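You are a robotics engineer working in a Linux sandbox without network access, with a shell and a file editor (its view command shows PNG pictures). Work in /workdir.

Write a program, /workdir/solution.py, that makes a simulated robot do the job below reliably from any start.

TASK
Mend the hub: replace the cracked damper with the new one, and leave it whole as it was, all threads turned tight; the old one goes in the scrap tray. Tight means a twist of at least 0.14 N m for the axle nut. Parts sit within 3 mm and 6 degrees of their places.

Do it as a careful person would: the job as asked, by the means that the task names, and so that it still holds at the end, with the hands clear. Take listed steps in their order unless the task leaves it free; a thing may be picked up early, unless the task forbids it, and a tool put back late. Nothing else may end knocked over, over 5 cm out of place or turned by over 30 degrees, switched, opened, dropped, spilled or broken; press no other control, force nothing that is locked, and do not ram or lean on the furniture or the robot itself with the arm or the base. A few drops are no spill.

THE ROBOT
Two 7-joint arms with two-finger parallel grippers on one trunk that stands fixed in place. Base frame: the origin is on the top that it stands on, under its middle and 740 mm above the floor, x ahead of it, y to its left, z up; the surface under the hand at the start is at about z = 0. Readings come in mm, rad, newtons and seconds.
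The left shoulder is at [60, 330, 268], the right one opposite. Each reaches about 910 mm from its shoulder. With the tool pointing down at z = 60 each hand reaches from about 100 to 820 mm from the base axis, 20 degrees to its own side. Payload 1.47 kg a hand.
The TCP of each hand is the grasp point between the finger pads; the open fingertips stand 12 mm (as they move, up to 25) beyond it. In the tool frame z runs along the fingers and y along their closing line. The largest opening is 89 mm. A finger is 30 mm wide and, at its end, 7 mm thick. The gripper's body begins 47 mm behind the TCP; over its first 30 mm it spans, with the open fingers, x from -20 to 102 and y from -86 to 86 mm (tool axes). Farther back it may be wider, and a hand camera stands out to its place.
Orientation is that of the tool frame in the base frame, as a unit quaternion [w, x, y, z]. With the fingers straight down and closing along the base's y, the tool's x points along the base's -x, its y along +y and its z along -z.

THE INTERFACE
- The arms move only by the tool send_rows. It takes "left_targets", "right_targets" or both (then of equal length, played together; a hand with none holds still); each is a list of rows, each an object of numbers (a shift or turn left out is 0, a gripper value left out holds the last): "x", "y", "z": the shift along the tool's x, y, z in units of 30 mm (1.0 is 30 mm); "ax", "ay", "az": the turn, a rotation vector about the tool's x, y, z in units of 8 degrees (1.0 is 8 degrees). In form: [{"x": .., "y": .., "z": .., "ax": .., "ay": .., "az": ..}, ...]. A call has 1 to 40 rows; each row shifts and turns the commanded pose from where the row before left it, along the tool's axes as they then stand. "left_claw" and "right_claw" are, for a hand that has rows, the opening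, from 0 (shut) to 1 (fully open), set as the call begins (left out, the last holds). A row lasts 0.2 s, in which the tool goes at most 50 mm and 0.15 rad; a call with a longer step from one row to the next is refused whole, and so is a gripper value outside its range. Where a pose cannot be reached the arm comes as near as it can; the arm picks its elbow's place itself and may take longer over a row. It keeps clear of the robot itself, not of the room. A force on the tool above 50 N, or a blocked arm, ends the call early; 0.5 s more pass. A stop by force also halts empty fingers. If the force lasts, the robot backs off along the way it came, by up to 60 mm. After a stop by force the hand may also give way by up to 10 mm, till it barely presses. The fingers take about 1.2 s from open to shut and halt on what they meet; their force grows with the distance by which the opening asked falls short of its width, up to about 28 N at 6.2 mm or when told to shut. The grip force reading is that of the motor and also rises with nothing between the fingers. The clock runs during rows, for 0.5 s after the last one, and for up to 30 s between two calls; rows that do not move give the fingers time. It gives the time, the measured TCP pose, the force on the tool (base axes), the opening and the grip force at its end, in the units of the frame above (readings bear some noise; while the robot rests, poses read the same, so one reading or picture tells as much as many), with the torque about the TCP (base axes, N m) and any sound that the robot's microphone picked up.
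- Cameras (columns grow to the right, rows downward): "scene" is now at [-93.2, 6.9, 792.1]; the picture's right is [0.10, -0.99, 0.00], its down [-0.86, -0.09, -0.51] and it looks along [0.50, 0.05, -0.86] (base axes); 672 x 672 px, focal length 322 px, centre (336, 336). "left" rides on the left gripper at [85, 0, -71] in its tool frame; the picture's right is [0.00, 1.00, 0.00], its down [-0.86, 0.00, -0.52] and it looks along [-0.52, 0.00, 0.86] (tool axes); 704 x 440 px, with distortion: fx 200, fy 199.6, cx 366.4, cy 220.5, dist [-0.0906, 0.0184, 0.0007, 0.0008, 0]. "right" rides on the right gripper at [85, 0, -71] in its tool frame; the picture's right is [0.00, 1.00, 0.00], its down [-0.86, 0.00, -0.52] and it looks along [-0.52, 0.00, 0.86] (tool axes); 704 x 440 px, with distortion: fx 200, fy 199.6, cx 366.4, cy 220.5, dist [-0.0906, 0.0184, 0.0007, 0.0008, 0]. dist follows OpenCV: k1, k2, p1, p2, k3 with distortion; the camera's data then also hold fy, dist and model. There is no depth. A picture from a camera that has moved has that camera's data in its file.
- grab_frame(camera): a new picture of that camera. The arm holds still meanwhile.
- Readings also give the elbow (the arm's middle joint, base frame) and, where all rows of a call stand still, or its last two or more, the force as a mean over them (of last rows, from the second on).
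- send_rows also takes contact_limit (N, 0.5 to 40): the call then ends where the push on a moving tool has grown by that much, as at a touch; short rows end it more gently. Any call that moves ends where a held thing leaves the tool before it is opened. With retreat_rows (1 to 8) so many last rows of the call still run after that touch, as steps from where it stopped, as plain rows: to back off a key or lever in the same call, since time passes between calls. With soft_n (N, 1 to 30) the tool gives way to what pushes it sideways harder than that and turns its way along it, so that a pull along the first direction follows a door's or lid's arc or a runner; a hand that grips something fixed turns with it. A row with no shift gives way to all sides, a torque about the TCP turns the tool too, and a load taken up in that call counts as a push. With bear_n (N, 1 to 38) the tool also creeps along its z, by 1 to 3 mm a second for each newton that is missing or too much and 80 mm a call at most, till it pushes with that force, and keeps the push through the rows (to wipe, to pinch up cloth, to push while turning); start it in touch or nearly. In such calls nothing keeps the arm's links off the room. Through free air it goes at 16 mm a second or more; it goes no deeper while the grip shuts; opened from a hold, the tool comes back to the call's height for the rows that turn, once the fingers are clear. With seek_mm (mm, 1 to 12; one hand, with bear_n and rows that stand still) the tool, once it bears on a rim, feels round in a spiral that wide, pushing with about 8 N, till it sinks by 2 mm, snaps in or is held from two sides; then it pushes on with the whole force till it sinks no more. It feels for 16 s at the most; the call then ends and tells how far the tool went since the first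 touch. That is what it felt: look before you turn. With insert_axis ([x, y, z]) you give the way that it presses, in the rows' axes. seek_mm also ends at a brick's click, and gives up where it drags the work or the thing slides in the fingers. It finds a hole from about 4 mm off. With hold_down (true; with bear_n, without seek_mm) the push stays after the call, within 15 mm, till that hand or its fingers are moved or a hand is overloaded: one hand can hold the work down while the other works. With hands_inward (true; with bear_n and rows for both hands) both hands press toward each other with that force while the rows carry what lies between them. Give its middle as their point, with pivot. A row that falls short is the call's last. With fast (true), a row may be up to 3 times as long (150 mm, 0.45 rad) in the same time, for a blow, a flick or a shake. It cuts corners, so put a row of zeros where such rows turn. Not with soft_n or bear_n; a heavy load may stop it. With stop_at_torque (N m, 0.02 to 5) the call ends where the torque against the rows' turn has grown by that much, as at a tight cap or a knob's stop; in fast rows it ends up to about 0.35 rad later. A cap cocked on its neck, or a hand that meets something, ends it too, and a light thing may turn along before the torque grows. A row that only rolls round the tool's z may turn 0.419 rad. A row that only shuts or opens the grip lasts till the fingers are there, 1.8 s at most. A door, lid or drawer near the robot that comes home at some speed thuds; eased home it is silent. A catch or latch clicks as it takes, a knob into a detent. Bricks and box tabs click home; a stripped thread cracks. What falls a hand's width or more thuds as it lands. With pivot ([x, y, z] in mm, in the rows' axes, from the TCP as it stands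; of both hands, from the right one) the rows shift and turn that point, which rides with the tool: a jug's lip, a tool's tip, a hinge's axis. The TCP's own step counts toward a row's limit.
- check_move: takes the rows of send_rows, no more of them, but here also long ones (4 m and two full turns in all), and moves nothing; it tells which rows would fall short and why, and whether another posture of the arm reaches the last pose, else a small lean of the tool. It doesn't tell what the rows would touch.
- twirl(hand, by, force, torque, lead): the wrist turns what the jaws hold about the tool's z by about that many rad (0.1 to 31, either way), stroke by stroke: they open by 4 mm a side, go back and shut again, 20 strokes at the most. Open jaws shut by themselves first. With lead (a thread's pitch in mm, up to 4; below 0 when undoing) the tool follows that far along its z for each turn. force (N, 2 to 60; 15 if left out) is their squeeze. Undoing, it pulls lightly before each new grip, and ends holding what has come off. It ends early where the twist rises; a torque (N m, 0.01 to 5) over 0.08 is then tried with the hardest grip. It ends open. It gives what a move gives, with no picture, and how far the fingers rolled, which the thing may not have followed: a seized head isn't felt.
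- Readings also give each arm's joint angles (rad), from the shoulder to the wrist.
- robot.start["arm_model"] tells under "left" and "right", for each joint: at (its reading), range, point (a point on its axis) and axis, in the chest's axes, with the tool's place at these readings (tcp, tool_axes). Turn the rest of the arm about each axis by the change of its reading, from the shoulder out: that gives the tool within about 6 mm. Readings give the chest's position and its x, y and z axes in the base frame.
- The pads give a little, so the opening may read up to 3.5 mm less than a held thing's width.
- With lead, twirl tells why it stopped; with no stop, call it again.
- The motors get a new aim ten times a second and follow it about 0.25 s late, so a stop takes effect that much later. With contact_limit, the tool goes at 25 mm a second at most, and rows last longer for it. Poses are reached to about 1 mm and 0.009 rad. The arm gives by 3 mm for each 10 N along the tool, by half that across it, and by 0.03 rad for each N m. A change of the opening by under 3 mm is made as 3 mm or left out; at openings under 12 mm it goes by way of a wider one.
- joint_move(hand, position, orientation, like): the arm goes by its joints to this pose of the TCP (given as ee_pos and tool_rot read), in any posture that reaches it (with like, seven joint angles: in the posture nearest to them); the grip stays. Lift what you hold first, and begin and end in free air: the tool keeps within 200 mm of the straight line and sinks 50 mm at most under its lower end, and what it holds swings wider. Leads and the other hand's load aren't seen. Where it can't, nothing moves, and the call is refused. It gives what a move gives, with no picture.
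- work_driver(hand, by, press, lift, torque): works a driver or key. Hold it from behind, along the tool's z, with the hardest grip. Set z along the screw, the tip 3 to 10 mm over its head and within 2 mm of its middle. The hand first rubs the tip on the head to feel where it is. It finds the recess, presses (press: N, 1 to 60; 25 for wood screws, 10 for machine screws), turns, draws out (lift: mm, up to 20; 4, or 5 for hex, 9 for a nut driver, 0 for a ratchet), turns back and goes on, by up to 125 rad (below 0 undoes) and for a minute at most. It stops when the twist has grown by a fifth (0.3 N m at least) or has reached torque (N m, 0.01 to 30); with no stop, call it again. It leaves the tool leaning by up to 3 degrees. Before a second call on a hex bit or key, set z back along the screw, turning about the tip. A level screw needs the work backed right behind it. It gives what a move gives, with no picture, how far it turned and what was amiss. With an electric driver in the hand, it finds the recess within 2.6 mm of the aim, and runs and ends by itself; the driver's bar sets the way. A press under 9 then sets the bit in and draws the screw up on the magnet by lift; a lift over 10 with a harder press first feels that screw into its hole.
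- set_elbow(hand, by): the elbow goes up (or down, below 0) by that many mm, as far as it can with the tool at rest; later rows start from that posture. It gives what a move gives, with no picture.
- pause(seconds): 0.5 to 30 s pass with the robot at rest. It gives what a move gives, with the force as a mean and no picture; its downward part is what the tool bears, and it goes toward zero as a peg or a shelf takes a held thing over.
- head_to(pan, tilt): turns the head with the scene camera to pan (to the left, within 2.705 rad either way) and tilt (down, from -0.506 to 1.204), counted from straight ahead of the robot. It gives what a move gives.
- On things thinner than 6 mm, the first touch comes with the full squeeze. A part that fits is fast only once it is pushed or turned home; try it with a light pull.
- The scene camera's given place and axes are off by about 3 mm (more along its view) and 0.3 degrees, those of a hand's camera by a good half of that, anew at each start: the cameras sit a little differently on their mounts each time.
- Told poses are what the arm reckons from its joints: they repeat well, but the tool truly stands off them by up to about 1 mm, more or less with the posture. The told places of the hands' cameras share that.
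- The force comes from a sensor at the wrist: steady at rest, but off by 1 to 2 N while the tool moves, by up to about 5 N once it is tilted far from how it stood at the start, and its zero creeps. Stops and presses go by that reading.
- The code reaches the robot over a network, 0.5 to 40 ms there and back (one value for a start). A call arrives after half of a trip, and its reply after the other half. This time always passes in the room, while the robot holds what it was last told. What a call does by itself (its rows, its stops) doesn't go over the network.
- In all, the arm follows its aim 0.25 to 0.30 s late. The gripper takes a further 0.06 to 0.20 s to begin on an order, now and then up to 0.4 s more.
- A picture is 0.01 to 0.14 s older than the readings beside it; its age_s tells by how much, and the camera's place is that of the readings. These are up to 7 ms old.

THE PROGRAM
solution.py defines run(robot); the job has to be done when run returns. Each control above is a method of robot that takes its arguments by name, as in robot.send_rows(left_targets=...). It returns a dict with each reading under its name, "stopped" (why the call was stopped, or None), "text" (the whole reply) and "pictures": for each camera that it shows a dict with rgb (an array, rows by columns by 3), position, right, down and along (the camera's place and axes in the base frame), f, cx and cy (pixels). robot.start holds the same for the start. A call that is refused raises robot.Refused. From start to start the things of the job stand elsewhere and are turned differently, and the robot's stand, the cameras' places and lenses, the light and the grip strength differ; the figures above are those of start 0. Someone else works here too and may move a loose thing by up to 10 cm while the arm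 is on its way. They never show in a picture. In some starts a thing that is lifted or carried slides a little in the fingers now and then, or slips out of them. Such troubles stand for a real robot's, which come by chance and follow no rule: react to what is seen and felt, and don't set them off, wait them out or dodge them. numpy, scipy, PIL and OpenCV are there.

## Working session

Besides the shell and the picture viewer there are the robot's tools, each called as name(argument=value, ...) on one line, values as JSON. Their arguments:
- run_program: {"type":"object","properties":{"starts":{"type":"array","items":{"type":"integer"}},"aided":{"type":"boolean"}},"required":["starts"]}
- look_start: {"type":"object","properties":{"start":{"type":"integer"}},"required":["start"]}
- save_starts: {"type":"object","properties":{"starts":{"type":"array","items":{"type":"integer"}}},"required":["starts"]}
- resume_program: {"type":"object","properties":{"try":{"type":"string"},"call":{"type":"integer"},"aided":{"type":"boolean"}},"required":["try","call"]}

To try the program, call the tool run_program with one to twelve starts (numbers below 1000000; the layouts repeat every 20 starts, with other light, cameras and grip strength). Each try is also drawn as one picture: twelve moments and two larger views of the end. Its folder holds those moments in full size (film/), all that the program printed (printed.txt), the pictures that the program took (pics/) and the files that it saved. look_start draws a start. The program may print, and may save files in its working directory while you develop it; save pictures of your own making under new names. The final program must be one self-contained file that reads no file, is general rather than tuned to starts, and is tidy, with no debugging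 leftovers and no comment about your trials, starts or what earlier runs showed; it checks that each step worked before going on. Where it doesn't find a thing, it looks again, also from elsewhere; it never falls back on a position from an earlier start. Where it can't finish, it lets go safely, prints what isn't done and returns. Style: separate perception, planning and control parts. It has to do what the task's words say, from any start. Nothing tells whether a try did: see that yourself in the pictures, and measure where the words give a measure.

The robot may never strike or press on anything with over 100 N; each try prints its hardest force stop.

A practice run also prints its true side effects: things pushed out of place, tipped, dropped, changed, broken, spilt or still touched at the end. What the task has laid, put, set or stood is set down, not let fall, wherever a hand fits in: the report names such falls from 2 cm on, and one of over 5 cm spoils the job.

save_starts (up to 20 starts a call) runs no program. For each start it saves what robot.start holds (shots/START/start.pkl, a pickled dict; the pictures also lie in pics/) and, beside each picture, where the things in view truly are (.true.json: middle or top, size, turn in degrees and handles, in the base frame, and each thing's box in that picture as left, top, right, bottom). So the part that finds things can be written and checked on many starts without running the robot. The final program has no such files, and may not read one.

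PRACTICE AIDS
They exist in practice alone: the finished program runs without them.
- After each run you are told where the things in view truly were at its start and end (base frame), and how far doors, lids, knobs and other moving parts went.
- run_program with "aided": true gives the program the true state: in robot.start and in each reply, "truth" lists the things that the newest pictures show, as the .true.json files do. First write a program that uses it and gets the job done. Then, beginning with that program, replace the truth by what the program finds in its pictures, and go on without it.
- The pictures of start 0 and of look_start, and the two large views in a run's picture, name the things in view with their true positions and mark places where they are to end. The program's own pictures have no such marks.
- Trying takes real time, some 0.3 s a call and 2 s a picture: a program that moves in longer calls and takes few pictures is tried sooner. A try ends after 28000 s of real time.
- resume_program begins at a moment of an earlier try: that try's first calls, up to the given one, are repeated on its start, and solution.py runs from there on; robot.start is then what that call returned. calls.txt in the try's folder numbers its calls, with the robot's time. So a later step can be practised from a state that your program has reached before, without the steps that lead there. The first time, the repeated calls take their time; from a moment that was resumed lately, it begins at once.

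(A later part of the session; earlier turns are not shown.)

```bash
cd /workdir && grep -n -A3 -B3 "left the tool" runs/020_start24/log.txt | cut -c1-220; sed -n '/left the tool/,$p' runs/020_start24/log.txt | grep -E "PRINT|locate|suspects|plan|find" | cut -c1-200; for s in 27 29 30; do echo == $s; grep -B5 -A1 "out of reach" runs/020_start$s/log.txt | cut -c1-250; done
```

```text
289-[491]    . send_ r 8 {'contact_limit': 6} (393.4,-249.6,39.8 h89.4 t0.1) F [0.5, -0.5, -0.6] Tz -0.02 w 35.2 j7 -1.3 elb [108, -319, 562]  
290-[492]    . send_ r 1 {'right_claw': 0.0} (393.3,-249.7,40.4 h89.4 t0.3) F [-1.2, -0.7, 2.1] Tz -0.01 w 19.2 j7 -1.3 elb [107, -319, 562]  
291-[493]    . send_ r 3  (393.5,-250.5,56.6 h89.4 t0.3) F [0.3, -0.4, -1.0] Tz -0.02 w 19.2 j7 -1.3 elb [92, -325, 564]  
292:[495]    . send_ r 13  (392.8,-249.9,185.3 h89.4 t0.1) F [0.4, -0.4, -1.1] Tz -0.02 w 0.0 j7 -1.3 elb [4, -356, 559] STOP stopped in row 5 (right hand): the held thing left the tool; the commanded pose is now the 
293-[496]    . send_ r 1 {'right_claw': 0.4044943820224719} (393.0,-249.7,185.4 h89.4 t0.1) F [0.3, -0.2, -0.8] Tz -0.01 w 36.0 j7 -1.3 elb [4, -356, 559]  
294-[496] PRINT Mishap: the axle nut slipped out of the fingers.
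295-[499]    . send_ r 11  (319.1,-400.6,329.8 h44.8 t0.1) F [0.3, -0.1, -0.8] Tz -0.01 w 36.0 j7 -0.9 elb [-99, -346, 519]  
[496] PRINT Mishap: the axle nut slipped out of the fingers.
[511] suspects axle nut 0 [] TRUE 404,-291,7/22 h156 t90 4s
[516] suspects axle nut 0 [] TRUE 404,-291,7/22 h156 t90 4s
[522] suspects axle nut 4 ['(401.5,-294.9,23.6 h149.0 t87.1)'] TRUE 404,-291,7/22 h156 t90 4s
[543] locate axle nut (402.0,-296.9,22.0 h-140.1 t89.9) mid [ 404.5 -290.9   22. ] up [-0.89  0.45 -0.  ] tilt 90 m 0.55 TRUE 404,-291,7/22 h156 t90 2s
[543] plan (402.0,-296.9,22.0 h-140.1 t89.9) None
[543] plan (402.0,-296.9,22.0 h-140.1 t89.9) None
[543] plan (402.0,-296.9,22.0 h-140.1 t89.9) None
[543] plan (402.0,-296.9,22.0 h-140.1 t89.9) None
[543] PRINT Mishap: there is no room to take the axle nut.
[565] suspects axle nut 0 [] TRUE 404,-291,7/22 h156 t90 4s
[570] suspects axle nut 0 [] TRUE 404,-291,7/22 h156 t90 3s
[581] suspects axle nut 0 [] TRUE 404,-291,7/22 h156 t90 4s
[593] suspects axle nut 3 ['(402.1,-295.6,23.8 h157.9 t86.9)'] TRUE 404,-291,7/22 h156 t90 4s
[616] locate axle nut (401.5,-296.7,21.2 h-84.1 t89.8) mid [ 404.1 -290.7   21.2] up [-0.88 -0.48 -0.  ] tilt 90 m 0.57 TRUE 404,-291,7/22 h156 t90 2s
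[616] plan (401.5,-296.7,21.2 h-84.1 t89.8) None
[616] plan (401.5,-296.7,21.2 h-84.1 t89.8) None
[616] plan (401.5,-296.7,21.2 h-84.1 t89.8) None
[616] plan (401.5,-296.7,21.2 h-84.1 t89.8) None
[616] PRINT Mishap: there is no room to take the axle nut.
[640] suspects axle nut 0 [] TRUE 404,-291,7/22 h156 t90 4s
[645] suspects axle nut 0 [] TRUE 404,-291,7/22 h156 t90 4s
[656] suspects axle nut 0 [] TRUE 404,-291,7/22 h156 t90 4s
[668] suspects axle nut 3 ['(402.1,-295.6,23.9 h158.5 t86.0)'] TRUE 404,-291,7/22 h156 t90 4s
[692] locate axle nut (401.4,-296.7,21.9 h-84.5 t89.0) mid [ 404.  -290.7   21.8] up [-0.88 -0.48 -0.02] tilt 91 m 0.52 TRUE 404,-291,7/22 h156 t90 3s
[692] plan (401.4,-296.7,21.9 h-84.5 t89.0) None
[692] plan (401.4,-296.7,21.9 h-84.5 t89.0) None
[692] plan (401.4,-296.7,21.9 h-84.5 t89.0) None
[692] plan (401.4,-296.7,21.9 h-84.5 t89.0) ('right', '(390.3,-292.1,44.0 h67.2 t28.5)', 19.0, 4.52)
[708] find axle nut near (401.4,-296.7,21.9 h-84.5 t89.0) 30 -> (401.5,-296.7,21.8 h-85.5 t89.0) m 0.67 tint [0.13 0.58] TRUE 404,-291,7/22 h156 t90
[710] find axle nut near (401.5,-296.7,21.8 h-85.5 t89.0) 30 -> (401.4,-296.9,21.7 h-85.7 t89.0) m 0.67 tint [0.14 0.62] TRUE 404,-291,7/22 h156 t90
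[726] suspects axle nut 0 [] TRUE 381,-135,7/22 h120 t90 5s
[733] suspects axle nut 0 [] TRUE 381,-135,7/22 h120 t90 5s
[740] suspects axle nut 0 [] TRUE 381,-135,7/22 h120 t90 4s
[747] suspects axle nut 0 [] TRUE 381,-135,7/22 h120 t90 5s
[760] suspects axle nut 0 [] TRUE 381,-135,7/22 h120 t90 4s
[768] suspects axle nut 0 [] TRUE 381,-135,7/22 h120 t90 3s
[773] suspects axle nut 1 ['(294.2,208.3,23.8 h-25.8 t88.2)'] TRUE 381,-135,7/22 h120 t90 3s
[788] locate axle nut None  TRUE 381,-135,7/22 h120 t90 2s
[796] suspects axle nut 0 [] TRUE 381,-135,7/22 h120 t90 4s
[802] suspects axle nut 0 [] TRUE 381,-135,7/22 h120 t90 3s
[802] PRINT Stopped: the axle nut is not to be seen. Not done: refit and tighten the axle nut; check that the cracked damper is still in the tray; take the hands away.
== 27
[0] ===== find the hub
[0] look 1 right (338.1,-315.9,348.1 h-179.9 t0.1)
[0] find sprocket carrier near (330.0,-157.9,92.0 h0.0 t0.0) 330 -> (234.7,-154.6,92.0 h0.0 t0.0) m 0.62 tint [0.09 0.06] TRUE 234,-155,92/119 h-90 t0
[3]    . set_e r 0 {'by': 200} (337.8,-315.7,347.8 h-179.9 t0.2) F [-0.3, -0.2, 0.1] Tz 0.01 w 88.8 j7 -3.1 elb [-82, -349, 529]  ['right hand out of reach, approached as far as the arm can: row 1']
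[7]    . send_ r 18  (320.2,-400.5,330.1 h45.0 t0.3) F [0.0, 0.0, 0.0] Tz 0.0 w 88.8 j7 -1.2 elb [-73, -248, 521]  
--
[218]    . twirl r 0 {'by': -12.0, 'force': 30, 'torque': 1.0, 'lead': -1.25} (233.9,-155.3,205.5 h-125.2 t0.6) F [-0.1, 0.3, -0.1] Tz 0.01 w 29.5 j7 -2.6 elb [167, -571, 406]  ['fingers rolled: -12.008', 'strokes: 5']
[219]    . send_ r 1 {'right_claw': 0.4044943820224719} (233.9,-155.3,205.5 h-125.2 t0.6) F [-0.1, 0.0, 0.0] Tz 0.0 w 35.5 j7 -2.6 elb [167, -571, 406]  
[223]    . send_ r 16  (233.2,-155.2,204.8 h114.7 t0.3) F [-0.1, 0.2, -0.3] Tz 0.0 w 35.5 j7 -0.8 elb [38, -532, 485]  
[232]    . twirl r 0 {'by': -12.0, 'force': 30, 'torque': 1.0, 'lead': -1.25} (234.3,-155.1,210.5 h-85.2 t0.4) F [-0.3, 0.3, -0.4] Tz 0.0 w 19.2 j7 -3.0 elb [260, -546, 311] STOP it has come off its thread and is still held ['fingers rolled: -2.793',
[234]    . send_ r 4  (234.1,-155.2,238.9 h-85.2 t0.6) F [-0.1, 0.5, -0.1] Tz 0.0 w 19.2 j7 -3.0 elb [275, -531, 313]  
[234]    . set_e r 0 {'by': 200} (234.3,-155.1,238.8 h-85.4 t0.4) F [-0.2, 0.4, -0.3] Tz 0.01 w 19.2 j7 -3.0 elb [254, -546, 337]  ['right hand out of reach, approached as far as the arm can: row 1']
[242]    . send_ r 34  (393.5,-198.4,61.5 h60.2 t0.1) F [-0.1, 0.1, -0.5] Tz 0.0 w 19.2 j7 -0.2 elb [137, -417, 542]  
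--
[252] hub True (234.2,-155.8,0.0 h0.1 t0.0) m 0.70 [([234.0, -155.0], -90.0)]
[252] confirm washer near (234.2,-155.8,165.0 h0.1 t0.0) -> (234.2,-155.8,165.0 h0.1 t0.0) m 0.72 tint [0.14 0.62] TRUE 234,-155,165/166 h-90 t0
[254]    . send_ r 8 {'contact_limit': 6} (233.9,-155.0,185.8 h29.9 t0.2) F [0.2, 0.2, -0.2] Tz 0.01 w 39.6 j7 0.6 elb [27, -521, 494]  
[255]    . send_ r 1 {'right_claw': 0.0} (233.9,-155.1,185.7 h29.9 t0.2) F [0.3, 0.2, -0.1] Tz 0.0 w 27.6 j7 0.6 elb [27, -522, 493]  
[256]    . send_ r 4  (233.6,-154.7,217.3 h29.9 t0.2) F [-0.2, 0.2, -0.1] Tz 0.01 w 27.6 j7 0.6 elb [24, -525, 490]  
[258]    . set_e r 0 {'by': 200} (233.6,-154.9,216.9 h29.9 t0.2) F [-0.1, 0.2, -0.4] Tz 0.0 w 27.6 j7 0.4 elb [-36, -482, 505]  ['right hand out of reach, approached as far as the arm can: row 1']
[262]    . send_ r 20  (282.6,-487.1,79.8 h-0.2 t0.2) F [-0.2, 0.0, -0.2] Tz 0.01 w 27.6 j7 0.1 elb [-112, -465, 471]  
--
[269] look 19 right (283.1,-485.0,85.0 h-0.6 t0.0)
[269] find washer near (281.8,-484.6,19.0 h-30.4 t0.0) 30 -> (282.4,-484.7,19.0 h-30.2 t0.0) m 0.95 tint [0.09 0.53] TRUE 283,-485,19/20 h-121 t0
[269] ===== take off the collar
[269] saved state at call 63 step 3
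[269] plan (234.2,-155.8,147.0 h0.1 t0.0) ('right', '(234.2,-155.8,176.1 h30.1 t0.0)', 22.0, 0.81)
[271]    . set_e r 0 {'by': 200} (282.4,-484.3,84.7 h-0.6 t0.3) F [0.0, 0.3, 0.1] Tz 0.0 w 39.6 j7 -0.5 elb [-20, -315, 554]  ['right hand out of reach, approached as far as the arm can: row 1']
[274]    . send_ r 15 {'right_claw': 0.42696629213483145} (232.8,-154.7,220.4 h30.1 t0.2) F [0.0, 0.1, -0.1] Tz 0.01 w 39.6 j7 -0.1 elb [-149, -345, 480]  
--
[322] find new damper near (253.7,14.7,12.0 h0.0 t0.0) 220 -> (265.6,50.5,12.0 h126.3 t0.0) m 0.71 tint [-0.03 -0.05] TRUE 266,50,12/24 h126 t0
[330]    . send_ l 6 {'left_claw': 1.0} (268.4,144.6,224.9 h-30.3 t0.1) F [-0.5, -0.3, -0.4] Tz 0.0 w 88.8 j7 0.1 elb [-75, 391, 526]  
[330] look 30 left (268.4,144.6,224.9 h-30.3 t0.1)
[330] find scrap tray near (303.6,124.7,12.0 h0.0 t0.0) 220 -> (323.3,176.0,11.9 h0.3 t0.0) m 0.79 tint [0.68 0.01] TRUE 322,175,12/26 h-90 t0
[330] plan (206.1,-183.7,88.0 h-134.8 t0.0) ('left', '(196.2,-193.7,122.3 h-134.8 t0.0)', 70.0, 1.69)
[342]    . send_ l 17 {'left_claw': 0.9101123595505618} (196.6,-194.1,201.6 h-134.6 t0.4) F [-0.2, -0.6, -0.3] Tz 0.0 w 80.8 j7 -0.9 elb [123, 214, 535]  ['left hand out of reach, approached as far as the arm can: row 16 (row 16: the arm would meet t
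[342] PRINT Mishap: the left hand did not get to its goal: out of reach.
[345]    . send_ l 12 {'left_claw': 1.0} (192.1,-81.4,224.5 h-59.7 t0.4) F [-0.4, -0.6, -0.4] Tz 0.0 w 88.8 j7 0.2 elb [49, 310, 565]  
--
[436]    . send_ r 1 {'right_claw': 0.0} (390.9,-138.4,40.6 h30.6 t0.1) F [0.0, 0.4, 0.2] Tz 0.0 w 21.1 j7 0.1 elb [140, -310, 554]  
[438]    . send_ r 3  (391.3,-137.9,58.0 h30.6 t0.1) F [0.0, 0.6, -0.2] Tz 0.01 w 0.0 j7 0.0 elb [121, -306, 558] STOP stopped in row 3 (right hand): the held thing left the tool; the commanded pose is now the 
[439]    . send_ r 1 {'right_claw': 0.42696629213483145} (391.3,-137.9,57.9 h30.6 t0.1) F [0.0, 0.8, -0.2] Tz 0.01 w 37.9 j7 0.0 elb [121, -306, 558]  
[439] PRINT Mishap: the collar slipped out of the fingers.
[443]    . send_ r 16  (318.7,-400.5,330.1 h45.0 t0.2) F [-0.2, 0.5, -0.2] Tz 0.01 w 37.9 j7 -1.0 elb [-92, -303, 522]  
[445]    . set_e l 0 {'by': 200} (320.2,399.0,333.3 h-44.7 t0.1) F [-0.6, -0.3, -0.2] Tz -0.02 w 80.8 j7 -1.0 elb [-91, 304, 523]  ['left hand out of reach, approached as far as the arm can: row 1']
[448]    . send_ l 12 {'left_claw': 1.0} (189.9,-81.8,224.1 h-59.7 t0.3) F [-0.6, -0.3, -0.3] Tz -0.01 w 88.8 j7 -0.1 elb [-43, 266, 540]  
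== 29
[217]    . twirl r 0 {'by': -12.0, 'force': 30, 'torque': 1.0, 'lead': -1.25} (233.6,-155.5,204.7 h-127.4 t0.6) F [0.4, -0.5, -0.3] Tz 0.01 w 29.2 j7 -2.6 elb [152, -572, 415]  ['fingers rolled: -12.008', 'strokes: 5']
[218]    . send_ r 1 {'right_claw': 0.4044943820224719} (233.6,-155.5,204.7 h-127.4 t0.6) F [0.4, -0.6, -0.3] Tz 0.01 w 36.3 j7 -2.6 elb [152, -572, 415]  
[222]    . send_ r 16  (234.0,-155.8,205.0 h112.7 t0.3) F [0.1, -0.4, -0.2] Tz 0.02 w 36.3 j7 -0.8 elb [26, -526, 490]  
[230]    . twirl r 0 {'by': -12.0, 'force': 30, 'torque': 1.0, 'lead': -1.25} (233.9,-155.1,210.0 h-87.6 t0.1) F [0.1, -0.5, -0.3] Tz 0.0 w 19.1 j7 -3.0 elb [247, -554, 324] STOP it has come off its thread and is still held ['fingers rolled: -2.793',
[232]    . send_ r 4  (233.7,-155.6,239.0 h-87.6 t0.1) F [0.5, -0.5, -0.4] Tz 0.0 w 19.1 j7 -2.9 elb [275, -532, 309]  
[233]    . set_e r 0 {'by': 200} (234.2,-155.2,238.7 h-87.6 t0.1) F [0.6, -0.5, -0.4] Tz 0.0 w 19.1 j7 -3.1 elb [232, -557, 357]  ['right hand out of reach, approached as far as the arm can: row 1']
[240]    . send_ r 34  (394.3,-198.6,60.6 h60.1 t0.1) F [0.0, -0.8, -0.5] Tz 0.02 w 19.1 j7 -0.4 elb [119, -366, 558]  
--
[249] hub True (234.5,-155.3,0.0 h-0.0 t0.0) m 0.68 [([234.0, -155.0], -90.0)]
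[249] confirm washer near (234.5,-155.3,165.0 h-0.0 t0.0) -> (234.5,-155.2,165.0 h-0.0 t0.0) m 0.66 tint [0.16 0.61] TRUE 234,-155,165/166 h-90 t0
[252]    . send_ r 8 {'contact_limit': 6} (234.0,-156.8,186.2 h30.1 t0.1) F [0.4, -0.7, 0.1] Tz 0.0 w 40.5 j7 0.5 elb [1, -507, 500]  
[253]    . send_ r 1 {'right_claw': 0.0} (233.8,-156.3,186.3 h30.1 t0.1) F [-0.2, -0.3, 0.2] Tz 0.0 w 27.6 j7 0.5 elb [1, -507, 500]  
[254]    . send_ r 4  (233.6,-156.5,217.3 h30.3 t0.1) F [0.1, -0.7, -0.3] Tz 0.01 w 27.6 j7 0.5 elb [1, -513, 495]  
[255]    . set_e r 0 {'by': 200} (234.0,-156.5,217.3 h30.1 t0.1) F [0.3, -0.7, -0.5] Tz 0.0 w 27.6 j7 0.5 elb [-17, -500, 500]  ['right hand out of reach, approached as far as the arm can: row 1']
[260]    . send_ r 20  (279.7,-487.3,80.8 h0.2 t0.1) F [0.0, -0.3, -0.8] Tz 0.0 w 27.6 j7 0.2 elb [-132, -494, 425]  
--
[266] look 19 right (280.9,-483.4,86.0 h-0.3 t0.2)
[266] find washer near (281.9,-484.5,19.0 h-30.4 t0.0) 30 -> (281.1,-484.7,19.0 h-30.4 t0.0) m 0.96 tint [0.08 0.52] TRUE 281,-485,19/20 h-121 t0
[266] ===== take off the collar
[266] saved state at call 62 step 3
[266] plan (234.5,-155.3,147.0 h-0.0 t0.0) ('right', '(234.5,-155.3,176.1 h30.0 t0.0)', 22.0, 0.84)
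[268]    . set_e r 0 {'by': 200} (280.5,-484.5,85.8 h-0.3 t0.1) F [0.2, -0.8, -0.3] Tz 0.01 w 40.5 j7 -0.4 elb [-31, -324, 551]  ['right hand out of reach, approached as far as the arm can: row 1']
[272]    . send_ r 15 {'right_claw': 0.42696629213483145} (233.9,-156.2,220.9 h30.1 t0.2) F [0.0, -0.6, -0.2] Tz 0.01 w 37.3 j7 -0.1 elb [-138, -364, 487]  
--
[307] look 27 right (289.5,-343.0,124.8 h-0.2 t0.8)
[307] find sprocket carrier near (288.4,-344.0,12.0 h-0.0 t0.0) 30 -> (288.1,-343.6,12.4 h-0.1 t0.0) m 0.73 tint [0.   0.01] TRUE 288,-344,12/40 h-90 t0
[307] ===== find the cracked damper
[307] saved state at call 91 step 5
[311]    . send_ r 12  (319.7,-400.6,330.0 h45.0 t0.1) F [0.2, -0.9, 0.0] Tz 0.0 w 63.9 j7 -0.8 elb [-101, -376, 514]  
[312]    . set_e l 0 {'by': 200} (320.3,399.8,329.9 h-45.0 t0.1) F [-0.4, 0.2, 0.5] Tz -0.01 w 88.8 j7 -0.8 elb [-100, 382, 513]  ['left hand out of reach, approached as far as the arm can: row 1']
[316]    . send_ l 12 {'left_claw': 1.0} (193.8,-81.5,225.6 h-60.0 t0.3) F [-0.1, 0.3, 0.3] Tz -0.01 w 88.8 j7 0.1 elb [36, 304, 564]  
--
[318] find new damper near (254.6,15.0,12.0 h0.0 t0.0) 220 -> (220.6,16.0,12.1 h-78.2 t0.0) m 0.65 tint [-0.04 -0.07] TRUE 221,16,12/24 h-79 t0
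[325]    . send_ l 4 {'left_claw': 1.0} (270.3,144.9,225.8 h-29.8 t0.3) F [-0.1, 0.3, 0.5] Tz -0.01 w 88.8 j7 -0.0 elb [-90, 365, 523]  
[325] look 30 left (270.3,144.9,225.6 h-29.8 t0.3)
[325] find scrap tray near (304.6,125.0,12.0 h0.0 t0.0) 220 -> (322.9,176.1,11.9 h0.1 t0.0) m 0.70 tint [0.85 0.03] TRUE 322,175,12/26 h-90 t0
[325] plan (206.5,-183.7,88.0 h-134.9 t0.0) ('left', '(196.6,-193.6,122.3 h-134.9 t0.0)', 70.0, 1.69)
[337]    . send_ l 17 {'left_claw': 0.9101123595505618} (196.3,-193.9,190.3 h-134.7 t0.3) F [0.2, 0.4, 0.5] Tz 0.01 w 80.7 j7 -0.9 elb [137, 216, 532]  ['left hand out of reach, approached as far as the arm can: row 17 (row 17: the arm would meet the
[337] PRINT Mishap: the left hand did not get to its goal: out of reach.
[340]    . send_ l 12 {'left_claw': 1.0} (193.4,-82.1,226.2 h-60.2 t0.5) F [-0.1, -0.1, 0.6] Tz 0.0 w 88.8 j7 0.1 elb [46, 305, 564]  
== 30
[45] calib [-1.07 -1.18 -0.8 ] [-0.03  0.12  0.04] (234.2,-54.9,92.0 h-0.1 t0.0) [0.64, 0.64, 0.74, 0.74, 0.67] TRUE 234,-55,92/119 h-90 t0
[45] ===== take off the axle nut
[45] saved state at call 23 step 1
[45] plan (234.3,-54.5,167.5 h0.0 t0.0) ('left', '(234.3,-54.5,195.1 h-120.0 t0.0)', 19.0, 1.11)
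[50]    . send_ r 12  (320.3,-398.8,330.1 h45.3 t0.1) F [0.1, 0.1, 0.0] Tz 0.02 w 88.8 j7 -0.9 elb [-100, -360, 517]  
[51]    . set_e l 0 {'by': 200} (321.2,399.0,328.6 h-45.3 t0.3) F [-0.1, 0.2, 0.3] Tz -0.01 w 88.8 j7 -0.9 elb [-96, 329, 522]  ['left hand out of reach, approached as far as the arm can: row 1']
[55]    . send_ l 12 {'left_claw': 0.4044943820224719} (235.3,-53.2,239.9 h-119.7 t0.3) F [-0.7, 0.0, 0.3] Tz 0.0 w 35.6 j7 -1.1 elb [32, 313, 564]  
--
[372] suspects cracked damper 0 [] TRUE 432,95,12/24 h-6 t0 20s
[393]    . send_ l 4 {'left_claw': 1.0} (184.2,90.0,225.8 h-60.1 t0.3) F [-0.8, 0.5, 0.3] Tz -0.01 w 88.8 j7 -0.8 elb [-201, 242, 380]  
[393] look 35 left (184.2,90.0,225.9 h-60.1 t0.3)
[393] suspects cracked damper 1 ['(107.5,-1.1,44.3 h112.3 t70.6)'] TRUE 432,95,12/24 h-6 t0 19s
[416]    . send_ l 12  (319.5,399.7,329.9 h-45.2 t0.1) F [-0.4, 0.2, 0.2] Tz 0.0 w 88.8 j7 -1.2 elb [-68, 234, 519]  
[420]    . send_ r 16 {'right_claw': 1.0} (208.4,193.0,229.3 h88.5 t0.3) F [0.5, -0.3, 0.3] Tz 0.0 w 88.8 j7 -0.2 elb [114, -218, 539]  ['right hand out of reach, approached as far as the arm can: row 16 (row 16: the arm would meet the ot']
[420] PRINT Mishap: the right hand did not get to its goal: out of reach.
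[423]    . send_ r 8 {'right_claw': 1.0} (190.5,-128.9,224.5 h59.7 t0.2) F [0.7, -0.2, 0.3] Tz -0.01 w 88.8 j7 -0.1 elb [-68, -468, 498]  
[423] look 36 right (190.6,-128.6,224.5 h59.7 t0.2)
[423] hub False (234.7,-54.7,0.0 h-0.0 t0.0) m 0.66 [([234.0, -55.0], -90.0)]
[423] ===== put the cracked damper in the tray
[423] saved state at call 120 step 6
[423] saved state at call 120 step 6
[424]    . set_e r 0 {'by': 200} (190.7,-128.4,224.8 h59.7 t0.2) F [0.8, -0.1, 0.2] Tz -0.01 w 88.8 j7 -0.1 elb [-68, -468, 499]  ['right hand out of reach, approached as far as the arm can: row 1']
[427]    . send_ r 12  (320.2,-401.0,330.3 h44.9 t0.2) F [0.6, 0.1, 0.3] Tz 0.0 w 88.8 j7 -0.5 elb [-89, -469, 485]  
--
[429] suspects cracked damper 0 [] TRUE 432,95,12/24 h-6 t0 19s
[450]    . send_ l 4 {'left_claw': 1.0} (184.3,89.3,225.5 h-59.8 t0.1) F [-0.7, 0.9, 0.8] Tz -0.01 w 88.8 j7 -0.7 elb [-196, 270, 407]  
[450] look 38 left (184.3,89.3,225.6 h-59.8 t0.1)
[450] suspects cracked damper 4 ['(105.2,-3.4,44.1 h107.6 t74.7)'] TRUE 432,95,12/24 h-6 t0 18s
[472]    . send_ l 12  (319.7,400.1,329.6 h-45.0 t0.6) F [-0.3, 0.3, -0.4] Tz -0.01 w 88.8 j7 -1.1 elb [-76, 258, 523]  
[473]    . set_e r 0 {'by': 200} (320.5,-400.4,330.1 h45.0 t0.1) F [0.6, 0.0, 0.0] Tz 0.01 w 88.8 j7 -0.9 elb [-98, -338, 520]  ['right hand out of reach, approached as far as the arm can: row 1']
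[477]    . send_ r 16 {'right_claw': 1.0} (223.8,221.1,226.3 h120.0 t0.1) F [0.9, 0.3, 0.6] Tz 0.0 w 88.8 j7 -0.6 elb [159, -199, 516]  
```

```bash
cd /workdir && sed -n '/===== fit the new/,/===== refit the spro/p' runs/020_start26/log.txt | cut -c1-200 | grep -v "^\[[0-9]*\] look" | head -75
```

```text
[364] ===== fit the new damper
[364] saved state at call 113 step 7
[364] plan (205.7,72.2,12.1 h14.5 t0.0) ('left', '(219.3,75.7,46.3 h14.5 t0.0)', 70.0, 1.56)
[368]    . send_ l 14 {'left_claw': 0.9101123595505618} (218.6,75.5,91.9 h14.6 t0.3) F [0.3, -0.1, -0.7] Tz 0.01 w 80.4 j7 0.6 elb [-135, 254, 479]  
[368] find new damper near (205.7,72.2,12.1 h14.5 t0.0) 30 -> (206.5,72.5,12.0 h15.5 t0.0) m 0.68 tint [-0.05 -0.05] TRUE 205,72,12/24 h16 t0
[370]    . send_ l 1  (219.4,76.6,83.5 h15.5 t0.2) F [-0.1, -0.3, -0.8] Tz 0.01 w 80.4 j7 0.6 elb [-130, 250, 482]  
[370] find new damper near (206.5,72.5,12.0 h15.5 t0.0) 30 -> (206.4,72.1,12.0 h15.3 t0.0) m 0.66 tint [-0.05 -0.05] TRUE 205,72,12/24 h16 t0
[372]    . send_ l 8 {'contact_limit': 6} (220.2,75.6,47.3 h15.5 t0.2) F [0.1, -0.1, -0.9] Tz 0.01 w 80.4 j7 0.5 elb [-110, 230, 491]  
[374]    . send_ l 1 {'left_claw': 0.0} (220.4,75.5,48.1 h15.4 t0.5) F [-0.7, 0.6, 2.7] Tz 0.0 w 70.1 j7 0.5 elb [-108, 231, 493]  
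[375]    . send_ l 3  (220.1,76.0,64.5 h15.4 t0.4) F [0.2, 0.2, -1.1] Tz 0.0 w 70.1 j7 0.5 elb [-119, 241, 489]  
[382]    . send_ l 32  (194.6,-142.6,165.8 h-135.4 t0.3) F [-0.2, -0.5, -1.0] Tz 0.01 w 70.1 j7 -0.8 elb [160, 259, 539]  
[382] held new damper exp (204.8,-132.6,129.7 h-135.5 t0.2) -> (205.8,-131.9,129.7 h-135.2 t0.2) m 0.44 TRUE 205,-132,129/141 h-135 t0
[382] hub False (234.7,-104.3,0.0 h-0.6 t0.0) m 0.77 [([234.0, -105.0], -90.0)]
[383]    . send_ l 1  (194.1,-143.5,155.6 h-136.0 t0.3) F [0.0, -0.2, -0.6] Tz 0.01 w 70.1 j7 -0.8 elb [166, 255, 536]  
[385]    . send_ l 14 {'contact_limit': 4.0} (194.3,-143.0,142.6 h-135.8 t0.3) F [0.2, -0.2, -0.5] Tz 0.01 w 69.6 j7 -0.8 elb [171, 252, 533] STOP stopped in row 7 (left hand): the force on the tool c
[386]    . send_ l 3  (194.5,-142.6,165.3 h-135.8 t0.3) F [0.3, -0.2, -1.1] Tz 0.01 w 69.6 j7 -0.8 elb [160, 258, 539]  
[387]    . send_ l 2  (194.4,-142.7,165.1 h-135.8 t0.3) F [0.3, -0.3, -1.0] Tz 0.01 w 69.6 j7 -0.8 elb [161, 258, 539]  
[387] held new damper exp (205.7,-132.1,129.0 h-135.6 t0.2) -> (204.9,-131.8,129.0 h-134.1 t0.2) m 0.31 TRUE 205,-131,127/141 h-131 t4
[387] hub False (234.8,-104.8,0.0 h-0.6 t0.0) m 0.76 [([234.0, -105.0], -90.0)]
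[388]    . send_ l 1  (194.8,-144.3,155.1 h-137.7 t0.6) F [-0.3, 0.0, -1.0] Tz 0.02 w 69.6 j7 -0.8 elb [167, 254, 535]  
[390]    . send_ l 14 {'contact_limit': 4.0} (194.6,-143.8,139.0 h-137.8 t0.6) F [-0.2, -0.4, -0.8] Tz -0.07 w 69.6 j7 -0.8 elb [173, 250, 531] STOP stopped in row 7 (left hand): the force on the tool
[392]    . send_ l 4  (195.5,-144.0,165.3 h-137.5 t0.5) F [0.3, -0.4, -1.1] Tz 0.01 w 69.6 j7 -0.8 elb [163, 257, 538]  
[392]    . send_ l 2  (196.0,-143.6,165.6 h-137.1 t0.6) F [-0.2, -0.4, -1.2] Tz 0.01 w 69.6 j7 -0.8 elb [162, 257, 538]  
[392] held new damper exp (206.7,-132.8,129.5 h-135.4 t0.2) -> (207.0,-132.5,129.5 h-134.1 t0.2) m 0.34 TRUE 207,-132,128/141 h-132 t4
[392] hub False (234.7,-104.9,0.0 h-0.8 t0.0) m 0.78 [([234.0, -105.0], -90.0)]
[394]    . send_ l 1  (195.6,-143.4,155.1 h-137.1 t0.6) F [-0.2, -0.4, -1.3] Tz 0.01 w 69.6 j7 -0.8 elb [167, 254, 535]  
[395]    . send_ l 14 {'contact_limit': 4.0} (195.6,-143.5,141.2 h-137.1 t0.6) F [0.4, 0.2, 0.1] Tz 0.01 w 69.6 j7 -0.8 elb [172, 250, 532] STOP stopped in row 7 (left hand): the force on the tool cha
[397]    . send_ l 3  (195.9,-143.2,165.2 h-137.1 t0.6) F [-0.1, -0.1, -1.1] Tz 0.01 w 69.6 j7 -0.8 elb [161, 257, 538]  
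[398]    . send_ l 2  (194.8,-143.9,165.6 h-138.9 t0.6) F [0.2, -0.4, -1.0] Tz 0.01 w 69.6 j7 -0.9 elb [162, 257, 538]  
[398] held new damper exp (206.3,-133.2,129.5 h-135.9 t0.1) -> (207.1,-133.2,129.5 h-134.3 t0.1) m 0.37 TRUE 206,-133,128/141 h-134 t4
[398] hub False (235.0,-104.9,0.0 h-0.7 t0.0) m 0.75 [([234.0, -105.0], -90.0)]
[398]    . send_ l 1  (193.9,-142.9,155.5 h-141.8 t0.6) F [0.4, -0.4, -0.6] Tz 0.01 w 69.6 j7 -0.9 elb [167, 255, 536]  
[401]    . send_ l 14 {'contact_limit': 4.0} (194.0,-143.1,137.6 h-141.7 t0.6) F [0.5, -1.2, -2.2] Tz 0.06 w 69.6 j7 -0.9 elb [174, 250, 531] STOP stopped in row 8 (left hand): the force on the tool c
[402]    . send_ l 4  (193.3,-142.2,166.2 h-141.8 t0.6) F [0.1, -0.2, -0.8] Tz 0.01 w 69.6 j7 -0.9 elb [160, 259, 539]  
[403]    . send_ l 2  (194.4,-143.1,165.8 h-140.4 t0.2) F [-0.2, -0.5, -1.2] Tz 0.01 w 69.6 j7 -0.9 elb [161, 258, 539]  
[403] held new damper exp (206.8,-133.0,129.6 h-135.8 t0.3) -> (206.5,-133.0,129.6 h-135.1 t0.3) m 0.37 TRUE 206,-132,128/141 h-135 t4
[403] hub False (234.5,-105.0,0.0 h-0.6 t0.0) m 0.73 [([234.0, -105.0], -90.0)]
[404]    . send_ l 1  (194.7,-143.8,155.3 h-137.8 t0.3) F [0.7, 0.2, -1.2] Tz 0.01 w 69.6 j7 -0.8 elb [165, 254, 536]  
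[406]    . send_ l 14 {'contact_limit': 4.0} (194.9,-143.9,140.8 h-137.8 t0.4) F [-0.1, 0.3, -1.1] Tz 0.01 w 69.6 j7 -0.8 elb [172, 250, 532] STOP stopped in row 7 (left hand): the force on the tool c
[407]    . send_ l 4  (194.9,-143.9,166.1 h-137.8 t0.3) F [0.3, -0.4, -1.1] Tz 0.0 w 69.6 j7 -0.9 elb [160, 257, 539]  
[408]    . send_ l 2  (193.9,-143.4,165.5 h-140.7 t0.5) F [0.2, -0.3, -0.9] Tz 0.01 w 69.6 j7 -0.9 elb [161, 257, 539]  
[408] held new damper exp (206.2,-133.2,129.4 h-135.5 t0.1) -> (206.2,-133.2,129.4 h-135.3 t0.1) m 0.37 TRUE 206,-133,128/141 h-135 t4
[408] hub False (234.5,-104.8,0.0 h-0.9 t0.0) m 0.73 [([234.0, -105.0], -90.0)]
[409]    . send_ l 1  (191.2,-141.3,155.7 h-144.6 t0.5) F [0.3, -0.3, -1.0] Tz 0.0 w 69.6 j7 -0.9 elb [164, 256, 537]  
[411]    . send_ l 14 {'contact_limit': 4.0} (192.2,-141.2,143.5 h-144.5 t0.6) F [0.2, -0.1, 0.0] Tz 0.02 w 69.6 j7 -0.9 elb [170, 253, 534] STOP stopped in row 6 (left hand): the force on the tool ch
[412]    . send_ l 3  (191.8,-141.1,164.8 h-144.5 t0.5) F [0.3, 0.1, -1.0] Tz 0.01 w 69.6 j7 -1.0 elb [160, 259, 539]  
[412] PRINT Mishap: the new damper does not go into its place.
[417]    . send_ l 18  (357.2,31.3,81.2 h-114.5 t0.7) F [0.1, -0.4, -1.0] Tz 0.01 w 69.6 j7 -1.0 elb [145, 303, 552]  
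[418]    . send_ l 1  (357.4,31.4,71.3 h-114.4 t0.7) F [0.1, -0.4, -1.0] Tz 0.01 w 69.6 j7 -1.0 elb [156, 304, 549]  
[420]    . send_ l 11 {'contact_limit': 4.0} (357.6,32.7,49.3 h-114.4 t0.5) F [0.0, -0.4, -0.3] Tz 0.01 w 69.6 j7 -0.9 elb [177, 304, 541] STOP stopped in row 10 (left hand): the force on the tool cha
[422]    . send_ l 1 {'left_claw': 0.9101123595505618} (357.6,32.8,49.2 h-114.4 t0.5) F [0.2, -0.6, -0.7] Tz 0.01 w 81.1 j7 -0.9 elb [177, 304, 540]  
[423]    . send_ l 3  (357.4,32.0,93.7 h-114.4 t0.5) F [0.1, -0.4, -0.8] Tz 0.0 w 81.1 j7 -1.1 elb [131, 301, 556]  
[426]    . send_ l 12 {'left_claw': 1.0} (190.8,-30.8,225.1 h-59.9 t0.4) F [0.2, -0.5, 0.0] Tz 0.01 w 88.8 j7 -0.4 elb [-113, 269, 503]  
[426] hub False (234.6,-104.7,0.0 h-0.2 t0.0) m 0.77 [([234.0, -105.0], -90.0)]
[426] ===== fit the new damper
[426] saved state at call 157 step 7
[426] saved state at call 157 step 7
[428]    . send_ l 6 {'left_claw': 1.0} (330.1,66.0,225.9 h-30.1 t0.4) F [0.1, -0.1, -1.0] Tz 0.0 w 88.8 j7 -0.2 elb [-62, 224, 518]  
[428] suspects new damper 3 ['(368.0,45.2,22.9 h-109.5 t11.6)'] TRUE 363,47,12/24 h-109 t0 20s
[449]    . send_ l 4 {'left_claw': 1.0} (365.5,45.8,112.1 h-30.2 t0.0) F [0.5, 0.1, -0.7] Tz 0.01 w 88.8 j7 -0.2 elb [19, 202, 534]  
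[453]    . send_ l 16 {'left_claw': 1.0} (365.7,45.3,111.5 h-150.5 t0.1) F [0.3, 0.2, -0.6] Tz 0.0 w 88.8 j7 -1.9 elb [90, 282, 560]  
[460]    . send_ l 35 {'left_claw': 1.0} (365.8,45.8,111.8 h90.2 t0.3) F [0.3, 0.0, -0.7] Tz 0.0 w 88.8 j7 1.6 elb [-40, 121, 455]  
[460] locate new damper (363.6,47.4,11.9 h-109.2 t0.0) mid [363.6  47.4  23.9] up [-0.  0.  1.] tilt 0 m 0.70 TRUE 363,47,12/24 h-109 t0 9s
[460] plan (363.6,47.4,11.9 h-109.2 t0.0) ('right', '(359.0,34.2,46.2 h70.8 t0.0)', 70.0, 1.48)
[475]    . send_ l 24  (319.3,399.8,330.1 h-45.2 t0.3) F [0.0, -0.1, -0.7] Tz 0.01 w 88.8 j7 -1.0 elb [-93, 304, 522]  
[478]    . send_ r 15 {'right_claw': 0.9101123595505618} (360.3,33.7,88.9 h70.6 t0.1) F [-0.2, 0.3, 0.4] Tz -0.01 w 81.1 j7 -0.3 elb [148, -256, 543]  
[478] find new damper near (363.6,47.4,11.9 h-109.2 t0.0) 30 -> (363.6,47.0,12.1 h-108.8 t0.0) m 0.56 tint [-0.01 -0.03] TRUE 363,47,12/24 h-109 t0
[480]    . send_ r 1  (359.7,33.0,81.5 h71.2 t0.2) F [-0.2, -0.1, 0.2] Tz -0.01 w 81.1 j7 -0.3 elb [151, -254, 541]  
[480] find new damper near (363.6,47.0,12.1 h-108.8 t0.0) 30 -> (363.9,47.1,12.3 h-108.7 t0.0) m 0.59 tint [-0.01 -0.02] TRUE 363,47,12/24 h-109 t0
[482]    . send_ r 8 {'contact_limit': 6} (359.7,33.3,45.3 h71.2 t0.2) F [-0.2, 0.1, 0.0] Tz -0.01 w 81.1 j7 -0.2 elb [169, -241, 530]  
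[484]    . send_ r 1 {'right_claw': 0.0} (359.6,33.3,46.6 h71.2 t0.2) F [-1.0, -0.7, 2.9] Tz 0.0 w 70.1 j7 -0.2 elb [169, -242, 531]  
[485]    . send_ r 3  (359.3,33.0,62.8 h71.2 t0.2) F [-0.1, 0.2, -0.3] Tz -0.01 w 70.1 j7 -0.3 elb [160, -248, 536]  
[489]    . send_ r 19  (195.0,-141.9,163.2 h44.6 t0.6) F [-0.1, 0.0, -0.3] Tz -0.01 w 70.1 j7 -0.1 elb [-108, -427, 494]  
[489] held new damper exp (206.5,-132.5,128.8 h-135.4 t0.5) -> (205.3,-132.7,128.8 h-135.8 t0.5) m 0.57 TRUE 205,-132,128/141 h-135 t0
[489] hub False (234.6,-104.6,0.0 h0.3 t0.0) m 0.79 [([234.0, -105.0], -90.0)]
```

```bash
cd /workdir && cat dev/pv.py dev/t21.py dev/base.py 2>/dev/null | head -120; grep -o "row 1[67]: the arm would meet[^\"]*" runs/020_start2[79]/calls.txt runs/020_start30/calls.txt | head; ls runs/020_start24/sus*.pkl | tr '\n' ' '
```

```text
import pickle, json, sys, glob, time
for f in sorted(glob.glob('/workdir/src/*.py')): exec(open(f).read())
np.set_printoptions(precision=2,suppress=True,linewidth=180)
def load(f):
    r=pickle.load(open('/workdir/runs/'+f+'.pkl','rb')); return View(list(r['pictures'].values())[0])
def draw(view,items,size=50,zoom=6,dots=True):
    c=view.project(apply(items[0][1],items[0][0].corners.mean(0))).round().astype(int)
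    M=np.array([[zoom,0,(size-c[0])*zoom],[0,zoom,(size-c[1])*zoom]],float)
    im=cv2.warpAffine(view.rgb,M,(2*size*zoom,2*size*zoom),flags=cv2.INTER_CUBIC)
    im=(255*np.clip(im/ max(60,np.percentile(im,99)),0,1)**0.75).astype(np.uint8)
    for it in items if dots else ():
        for p in view.outline(*it)[1]:
            cv2.circle(im,tuple(int(v) for v in np.round(M[:,:2]@p+M[:,2])),1,(255,0,255),-1)
    return im
def grid(ims,cols,out='/workdir/pics/m.png',size=None):
    size=size or ims[0].shape[0]
    ims=[cv2.resize(i,(size,size),interpolation=cv2.INTER_AREA) for i in ims]
    ims+= [np.zeros_like(ims[0])]*(-len(ims)%cols)
    cv2.imwrite(out,np.vstack([np.hstack(ims[i:i+cols]) for i in range(0,len(ims),cols)])[:,:,::-1])
def ps(p): return f'({p[0,3]:.1f},{p[1,3]:.1f},{p[2,3]:.1f} h{heading(p):.1f} t{tilt(p):.1f})'
def rv(run,n):
    d=pickle.load(open(glob.glob(f'/workdir/runs/{run}')[0]+f'/v{n:03d}.pkl','rb'))
    v=View(d['picture'],d['bias'],d['mount'],[(hand_shape(d['width']),d['tool'])],d.get('cast',(0.07,0.06))); v.d=d; v.tool=d['tool']
    v.truth=[t for t in d['truth'] if 'centre' in t]; return v
def T(v,name,near=None):
    ts=[t for t in v.truth if t['name']==name]
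    if not ts: return None
    t=ts[0] if near is None else min(ts,key=lambda t:np.linalg.norm(np.array(t['centre'])-near[:3,3]))
    return upright(t['centre'][0],t['centre'][1],t['foot_top_z'][0],t['yaw'])
import os
os.environ['OMP_NUM_THREADS']=os.environ['OPENBLAS_NUM_THREADS']='1'
exec(open('/workdir/dev/pv.py').read()); cv2.setNumThreads(1)
PARTS={p.name:p for p in (NUT,WASHER,COLLAR,CARRIER,NEW_DAMPER,OLD_DAMPER,TRAY,REST)}
TN={'axle nut':'axle nut','washer':'axle washer','collar':'axle collar','sprocket carrier':'sprocket carrier','new damper':'damper','cracked damper':'cracked damper'}
SH=[np.array([60,-330,268.]),np.array([60,330,268.])]
def bench(d):
    b=Bench(d['hub'],SH); b.places={PARTS[n]:q for n,q in d['places'].items()}; b.full_pockets=[POCKETS[i] for i in d['full']]; return b
def truth(vs,part,b):
    for v in vs:
        for t in v.truth:
            if t['name']==TN[part.name] and not (part is NEW_DAMPER and any(np.linalg.norm(NEW_DAMPER.middle(b.hub@q)-t['centre'])<4 for q in b.full_pockets)): return t
def job(f):
    d=pickle.load(open(f,'rb')); run=f.split('/')[-2]; part=PARTS[d['part']]; b=bench(d['bench']); t0=time.time()
    if 'fields' in d:
        v=rv(run,d['view']); t=truth([v],part,b)
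        if t is None or (part is CARRIER and t['tilt']>90 and len(CARRIER.attitudes)==1): return None
        s=suspects(v,part,b.landings(part,d['fields'][0][0]),b.things())
        e=[np.linalg.norm((part.middle(p)-t['centre'])[:2]) for p in s]; ok=bool(e) and e[0]<25
        return ok,f"{run[2:3]}_{run[9:]} v{d['view']} {part.name[:9]} true {t['centre']} t{t['tilt']} far {np.linalg.norm(d['fields'][0][0][:2,3]-t['centre'][:2]):.0f} err {[round(x) for x in e[:5]]} m {[round(merit([v],part,p,b.things()),2) for p in s[:3]]}",time.time()-t0,part.name
    vs=[rv(run,n) for n in d['views']]; t=truth(vs,part,b); p=locate(vs,part,d['suspect'],b.things())
    near=t is not None and np.linalg.norm((part.middle(d['suspect'])-t['centre'])[:2])<30
    if p is None: ok=not near; txt='None'
    else:
        e=np.linalg.norm(part.middle(p)-t['centre']) if t else 99; dt=abs(tilt(p)-t['tilt']) if t else 99
        if part in (WASHER,COLLAR) and t: dt=min(dt,abs(180-tilt(p)-t['tilt']))
        ok=e<3 and dt<6; txt=f"{part.middle(p).round()} t{tilt(p):.0f} e {e:.1f} m {merit(vs,part,p,b.things()):.2f}"
    return ok,f"{run[2:3]}_{run[9:]} v{d['views'][-1]} {part.name[:9]} true {t and t['centre']} t{t and t['tilt']} near {near} -> {txt}",time.time()-t0,part.name
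if __name__=='__main__':
    from multiprocessing import Pool
    import collections
    fs=sorted(glob.glob('/workdir/runs/'+sys.argv[1])); seen=collections.Counter(); keep=[]
    for f in fs:
        k=(f.split('/')[-2],pickle.load(open(f,'rb'))['part']); seen[k]+=1
        if seen[k]<=int(sys.argv[2]): keep.append(f)
    with Pool(2) as P: R=[r for r in P.map(job,keep,1) if r]
    for ok,txt,dt,n in R:
        if not ok or len(sys.argv)>3: print('ok ' if ok else 'BAD',txt)
    print(sum(r[0] for r in R),'of',len(R),{n[:7]:round(np.mean([r[2] for r in R if r[3]==n]),1) for n in {r[3] for r in R}})
import math, pickle, builtins
_LOG=open('log.txt','w')
def print(*a):
    builtins.print(*a,file=_LOG); _LOG.flush()
import numpy as np, cv2
from scipy.spatial.transform import Rotation as Rot

def down(yaw=0.0):
    return Rot.from_euler('z', yaw, degrees=True).as_matrix() @ np.diag([-1.0, 1.0, -1.0])
def q2R(q):
    return Rot.from_quat([q[1], q[2], q[3], q[0]]).as_matrix()
def R2q(R):
    x,y,z,w = Rot.from_matrix(R).as_quat(); return [w,x,y,z]

class Arm:
    def __init__(s, robot, side, st):
        s.r, s.side, s.st = robot, side, st; s.cp=None
    @property
    def last(s): return s.st['last']
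    def get(s,k): return s.last[f'{s.side}_{k}']
    @property
    def pos(s): return np.array(s.get('ee_pos'), float)
    @property
    def R(s): return q2R(s.get('tool_rot'))
    def rows(s, p, R, step=30, rstep=0.14):
        p0, R0 = (s.pos, s.R) if s.cp is None else (s.cp,s.cR)
        d = np.asarray(p,float) - p0
        rv = Rot.from_matrix(R0.T @ R).as_rotvec()
        n = max(1, math.ceil(np.linalg.norm(d)/step), math.ceil(np.linalg.norm(rv)/rstep))
        out=[]; Rc=R0
        for i in range(n):
            t = Rc.T @ d / n / 30; a = np.degrees(rv)/n/8
            out.append(dict(x=float(t[0]),y=float(t[1]),z=float(t[2]),ax=float(a[0]),ay=float(a[1]),az=float(a[2])))
            Rc = Rc @ Rot.from_rotvec(rv/n).as_matrix()
        return out
    def send(s, rows, claw=None, **kw):
        a={f'{s.side}_targets':rows}
        if claw is not None: a[f'{s.side}_claw']=claw
        s.st['last']=s.r.send_rows(**a, **kw)
        return s.last
    def move(s, p, R=None, claw=None, step=30, quiet=False, **kw):
        if R is None: R=s.R
        rows=s.rows(p,R,step)
        for i in range(0,len(rows),40):
            s.send(rows[i:i+40], claw, **kw)
        if s.last['stopped']: s.cp,s.cR=s.pos,s.R
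        else:
            s.cp,s.cR=np.array(p,float),R
            if not kw:
                s.cp=s.cp+0.25*(s.pos-s.cp); s.cR=s.cR@Rot.from_rotvec(0.25*Rot.from_matrix(s.cR.T@s.R).as_rotvec()).as_matrix()
        if not quiet: s.log(f'move {np.round(p,1)}')
        return s.last
runs/020_start24/sus056.pkl runs/020_start24/sus057.pkl runs/020_start24/sus058.pkl runs/020_start24/sus063.pkl runs/020_start24/sus064.pkl runs/020_start24/sus065.pkl runs/020_start24/sus066.pkl runs/020_start24/sus071.pkl runs/020_start24/sus072.pkl runs/020_start24/sus073.pkl runs/020_start24/sus074.pkl runs/020_start24/sus080.pkl runs/020_start24/sus081.pkl runs/020_start24/sus082.pkl runs/020_start24/sus083.pkl runs/020_start24/sus084.pkl runs/020_start24/sus085.pkl runs/020_start24/sus086.pkl runs/020_start24/sus090.pkl runs/020_start24/sus091.pkl 
```

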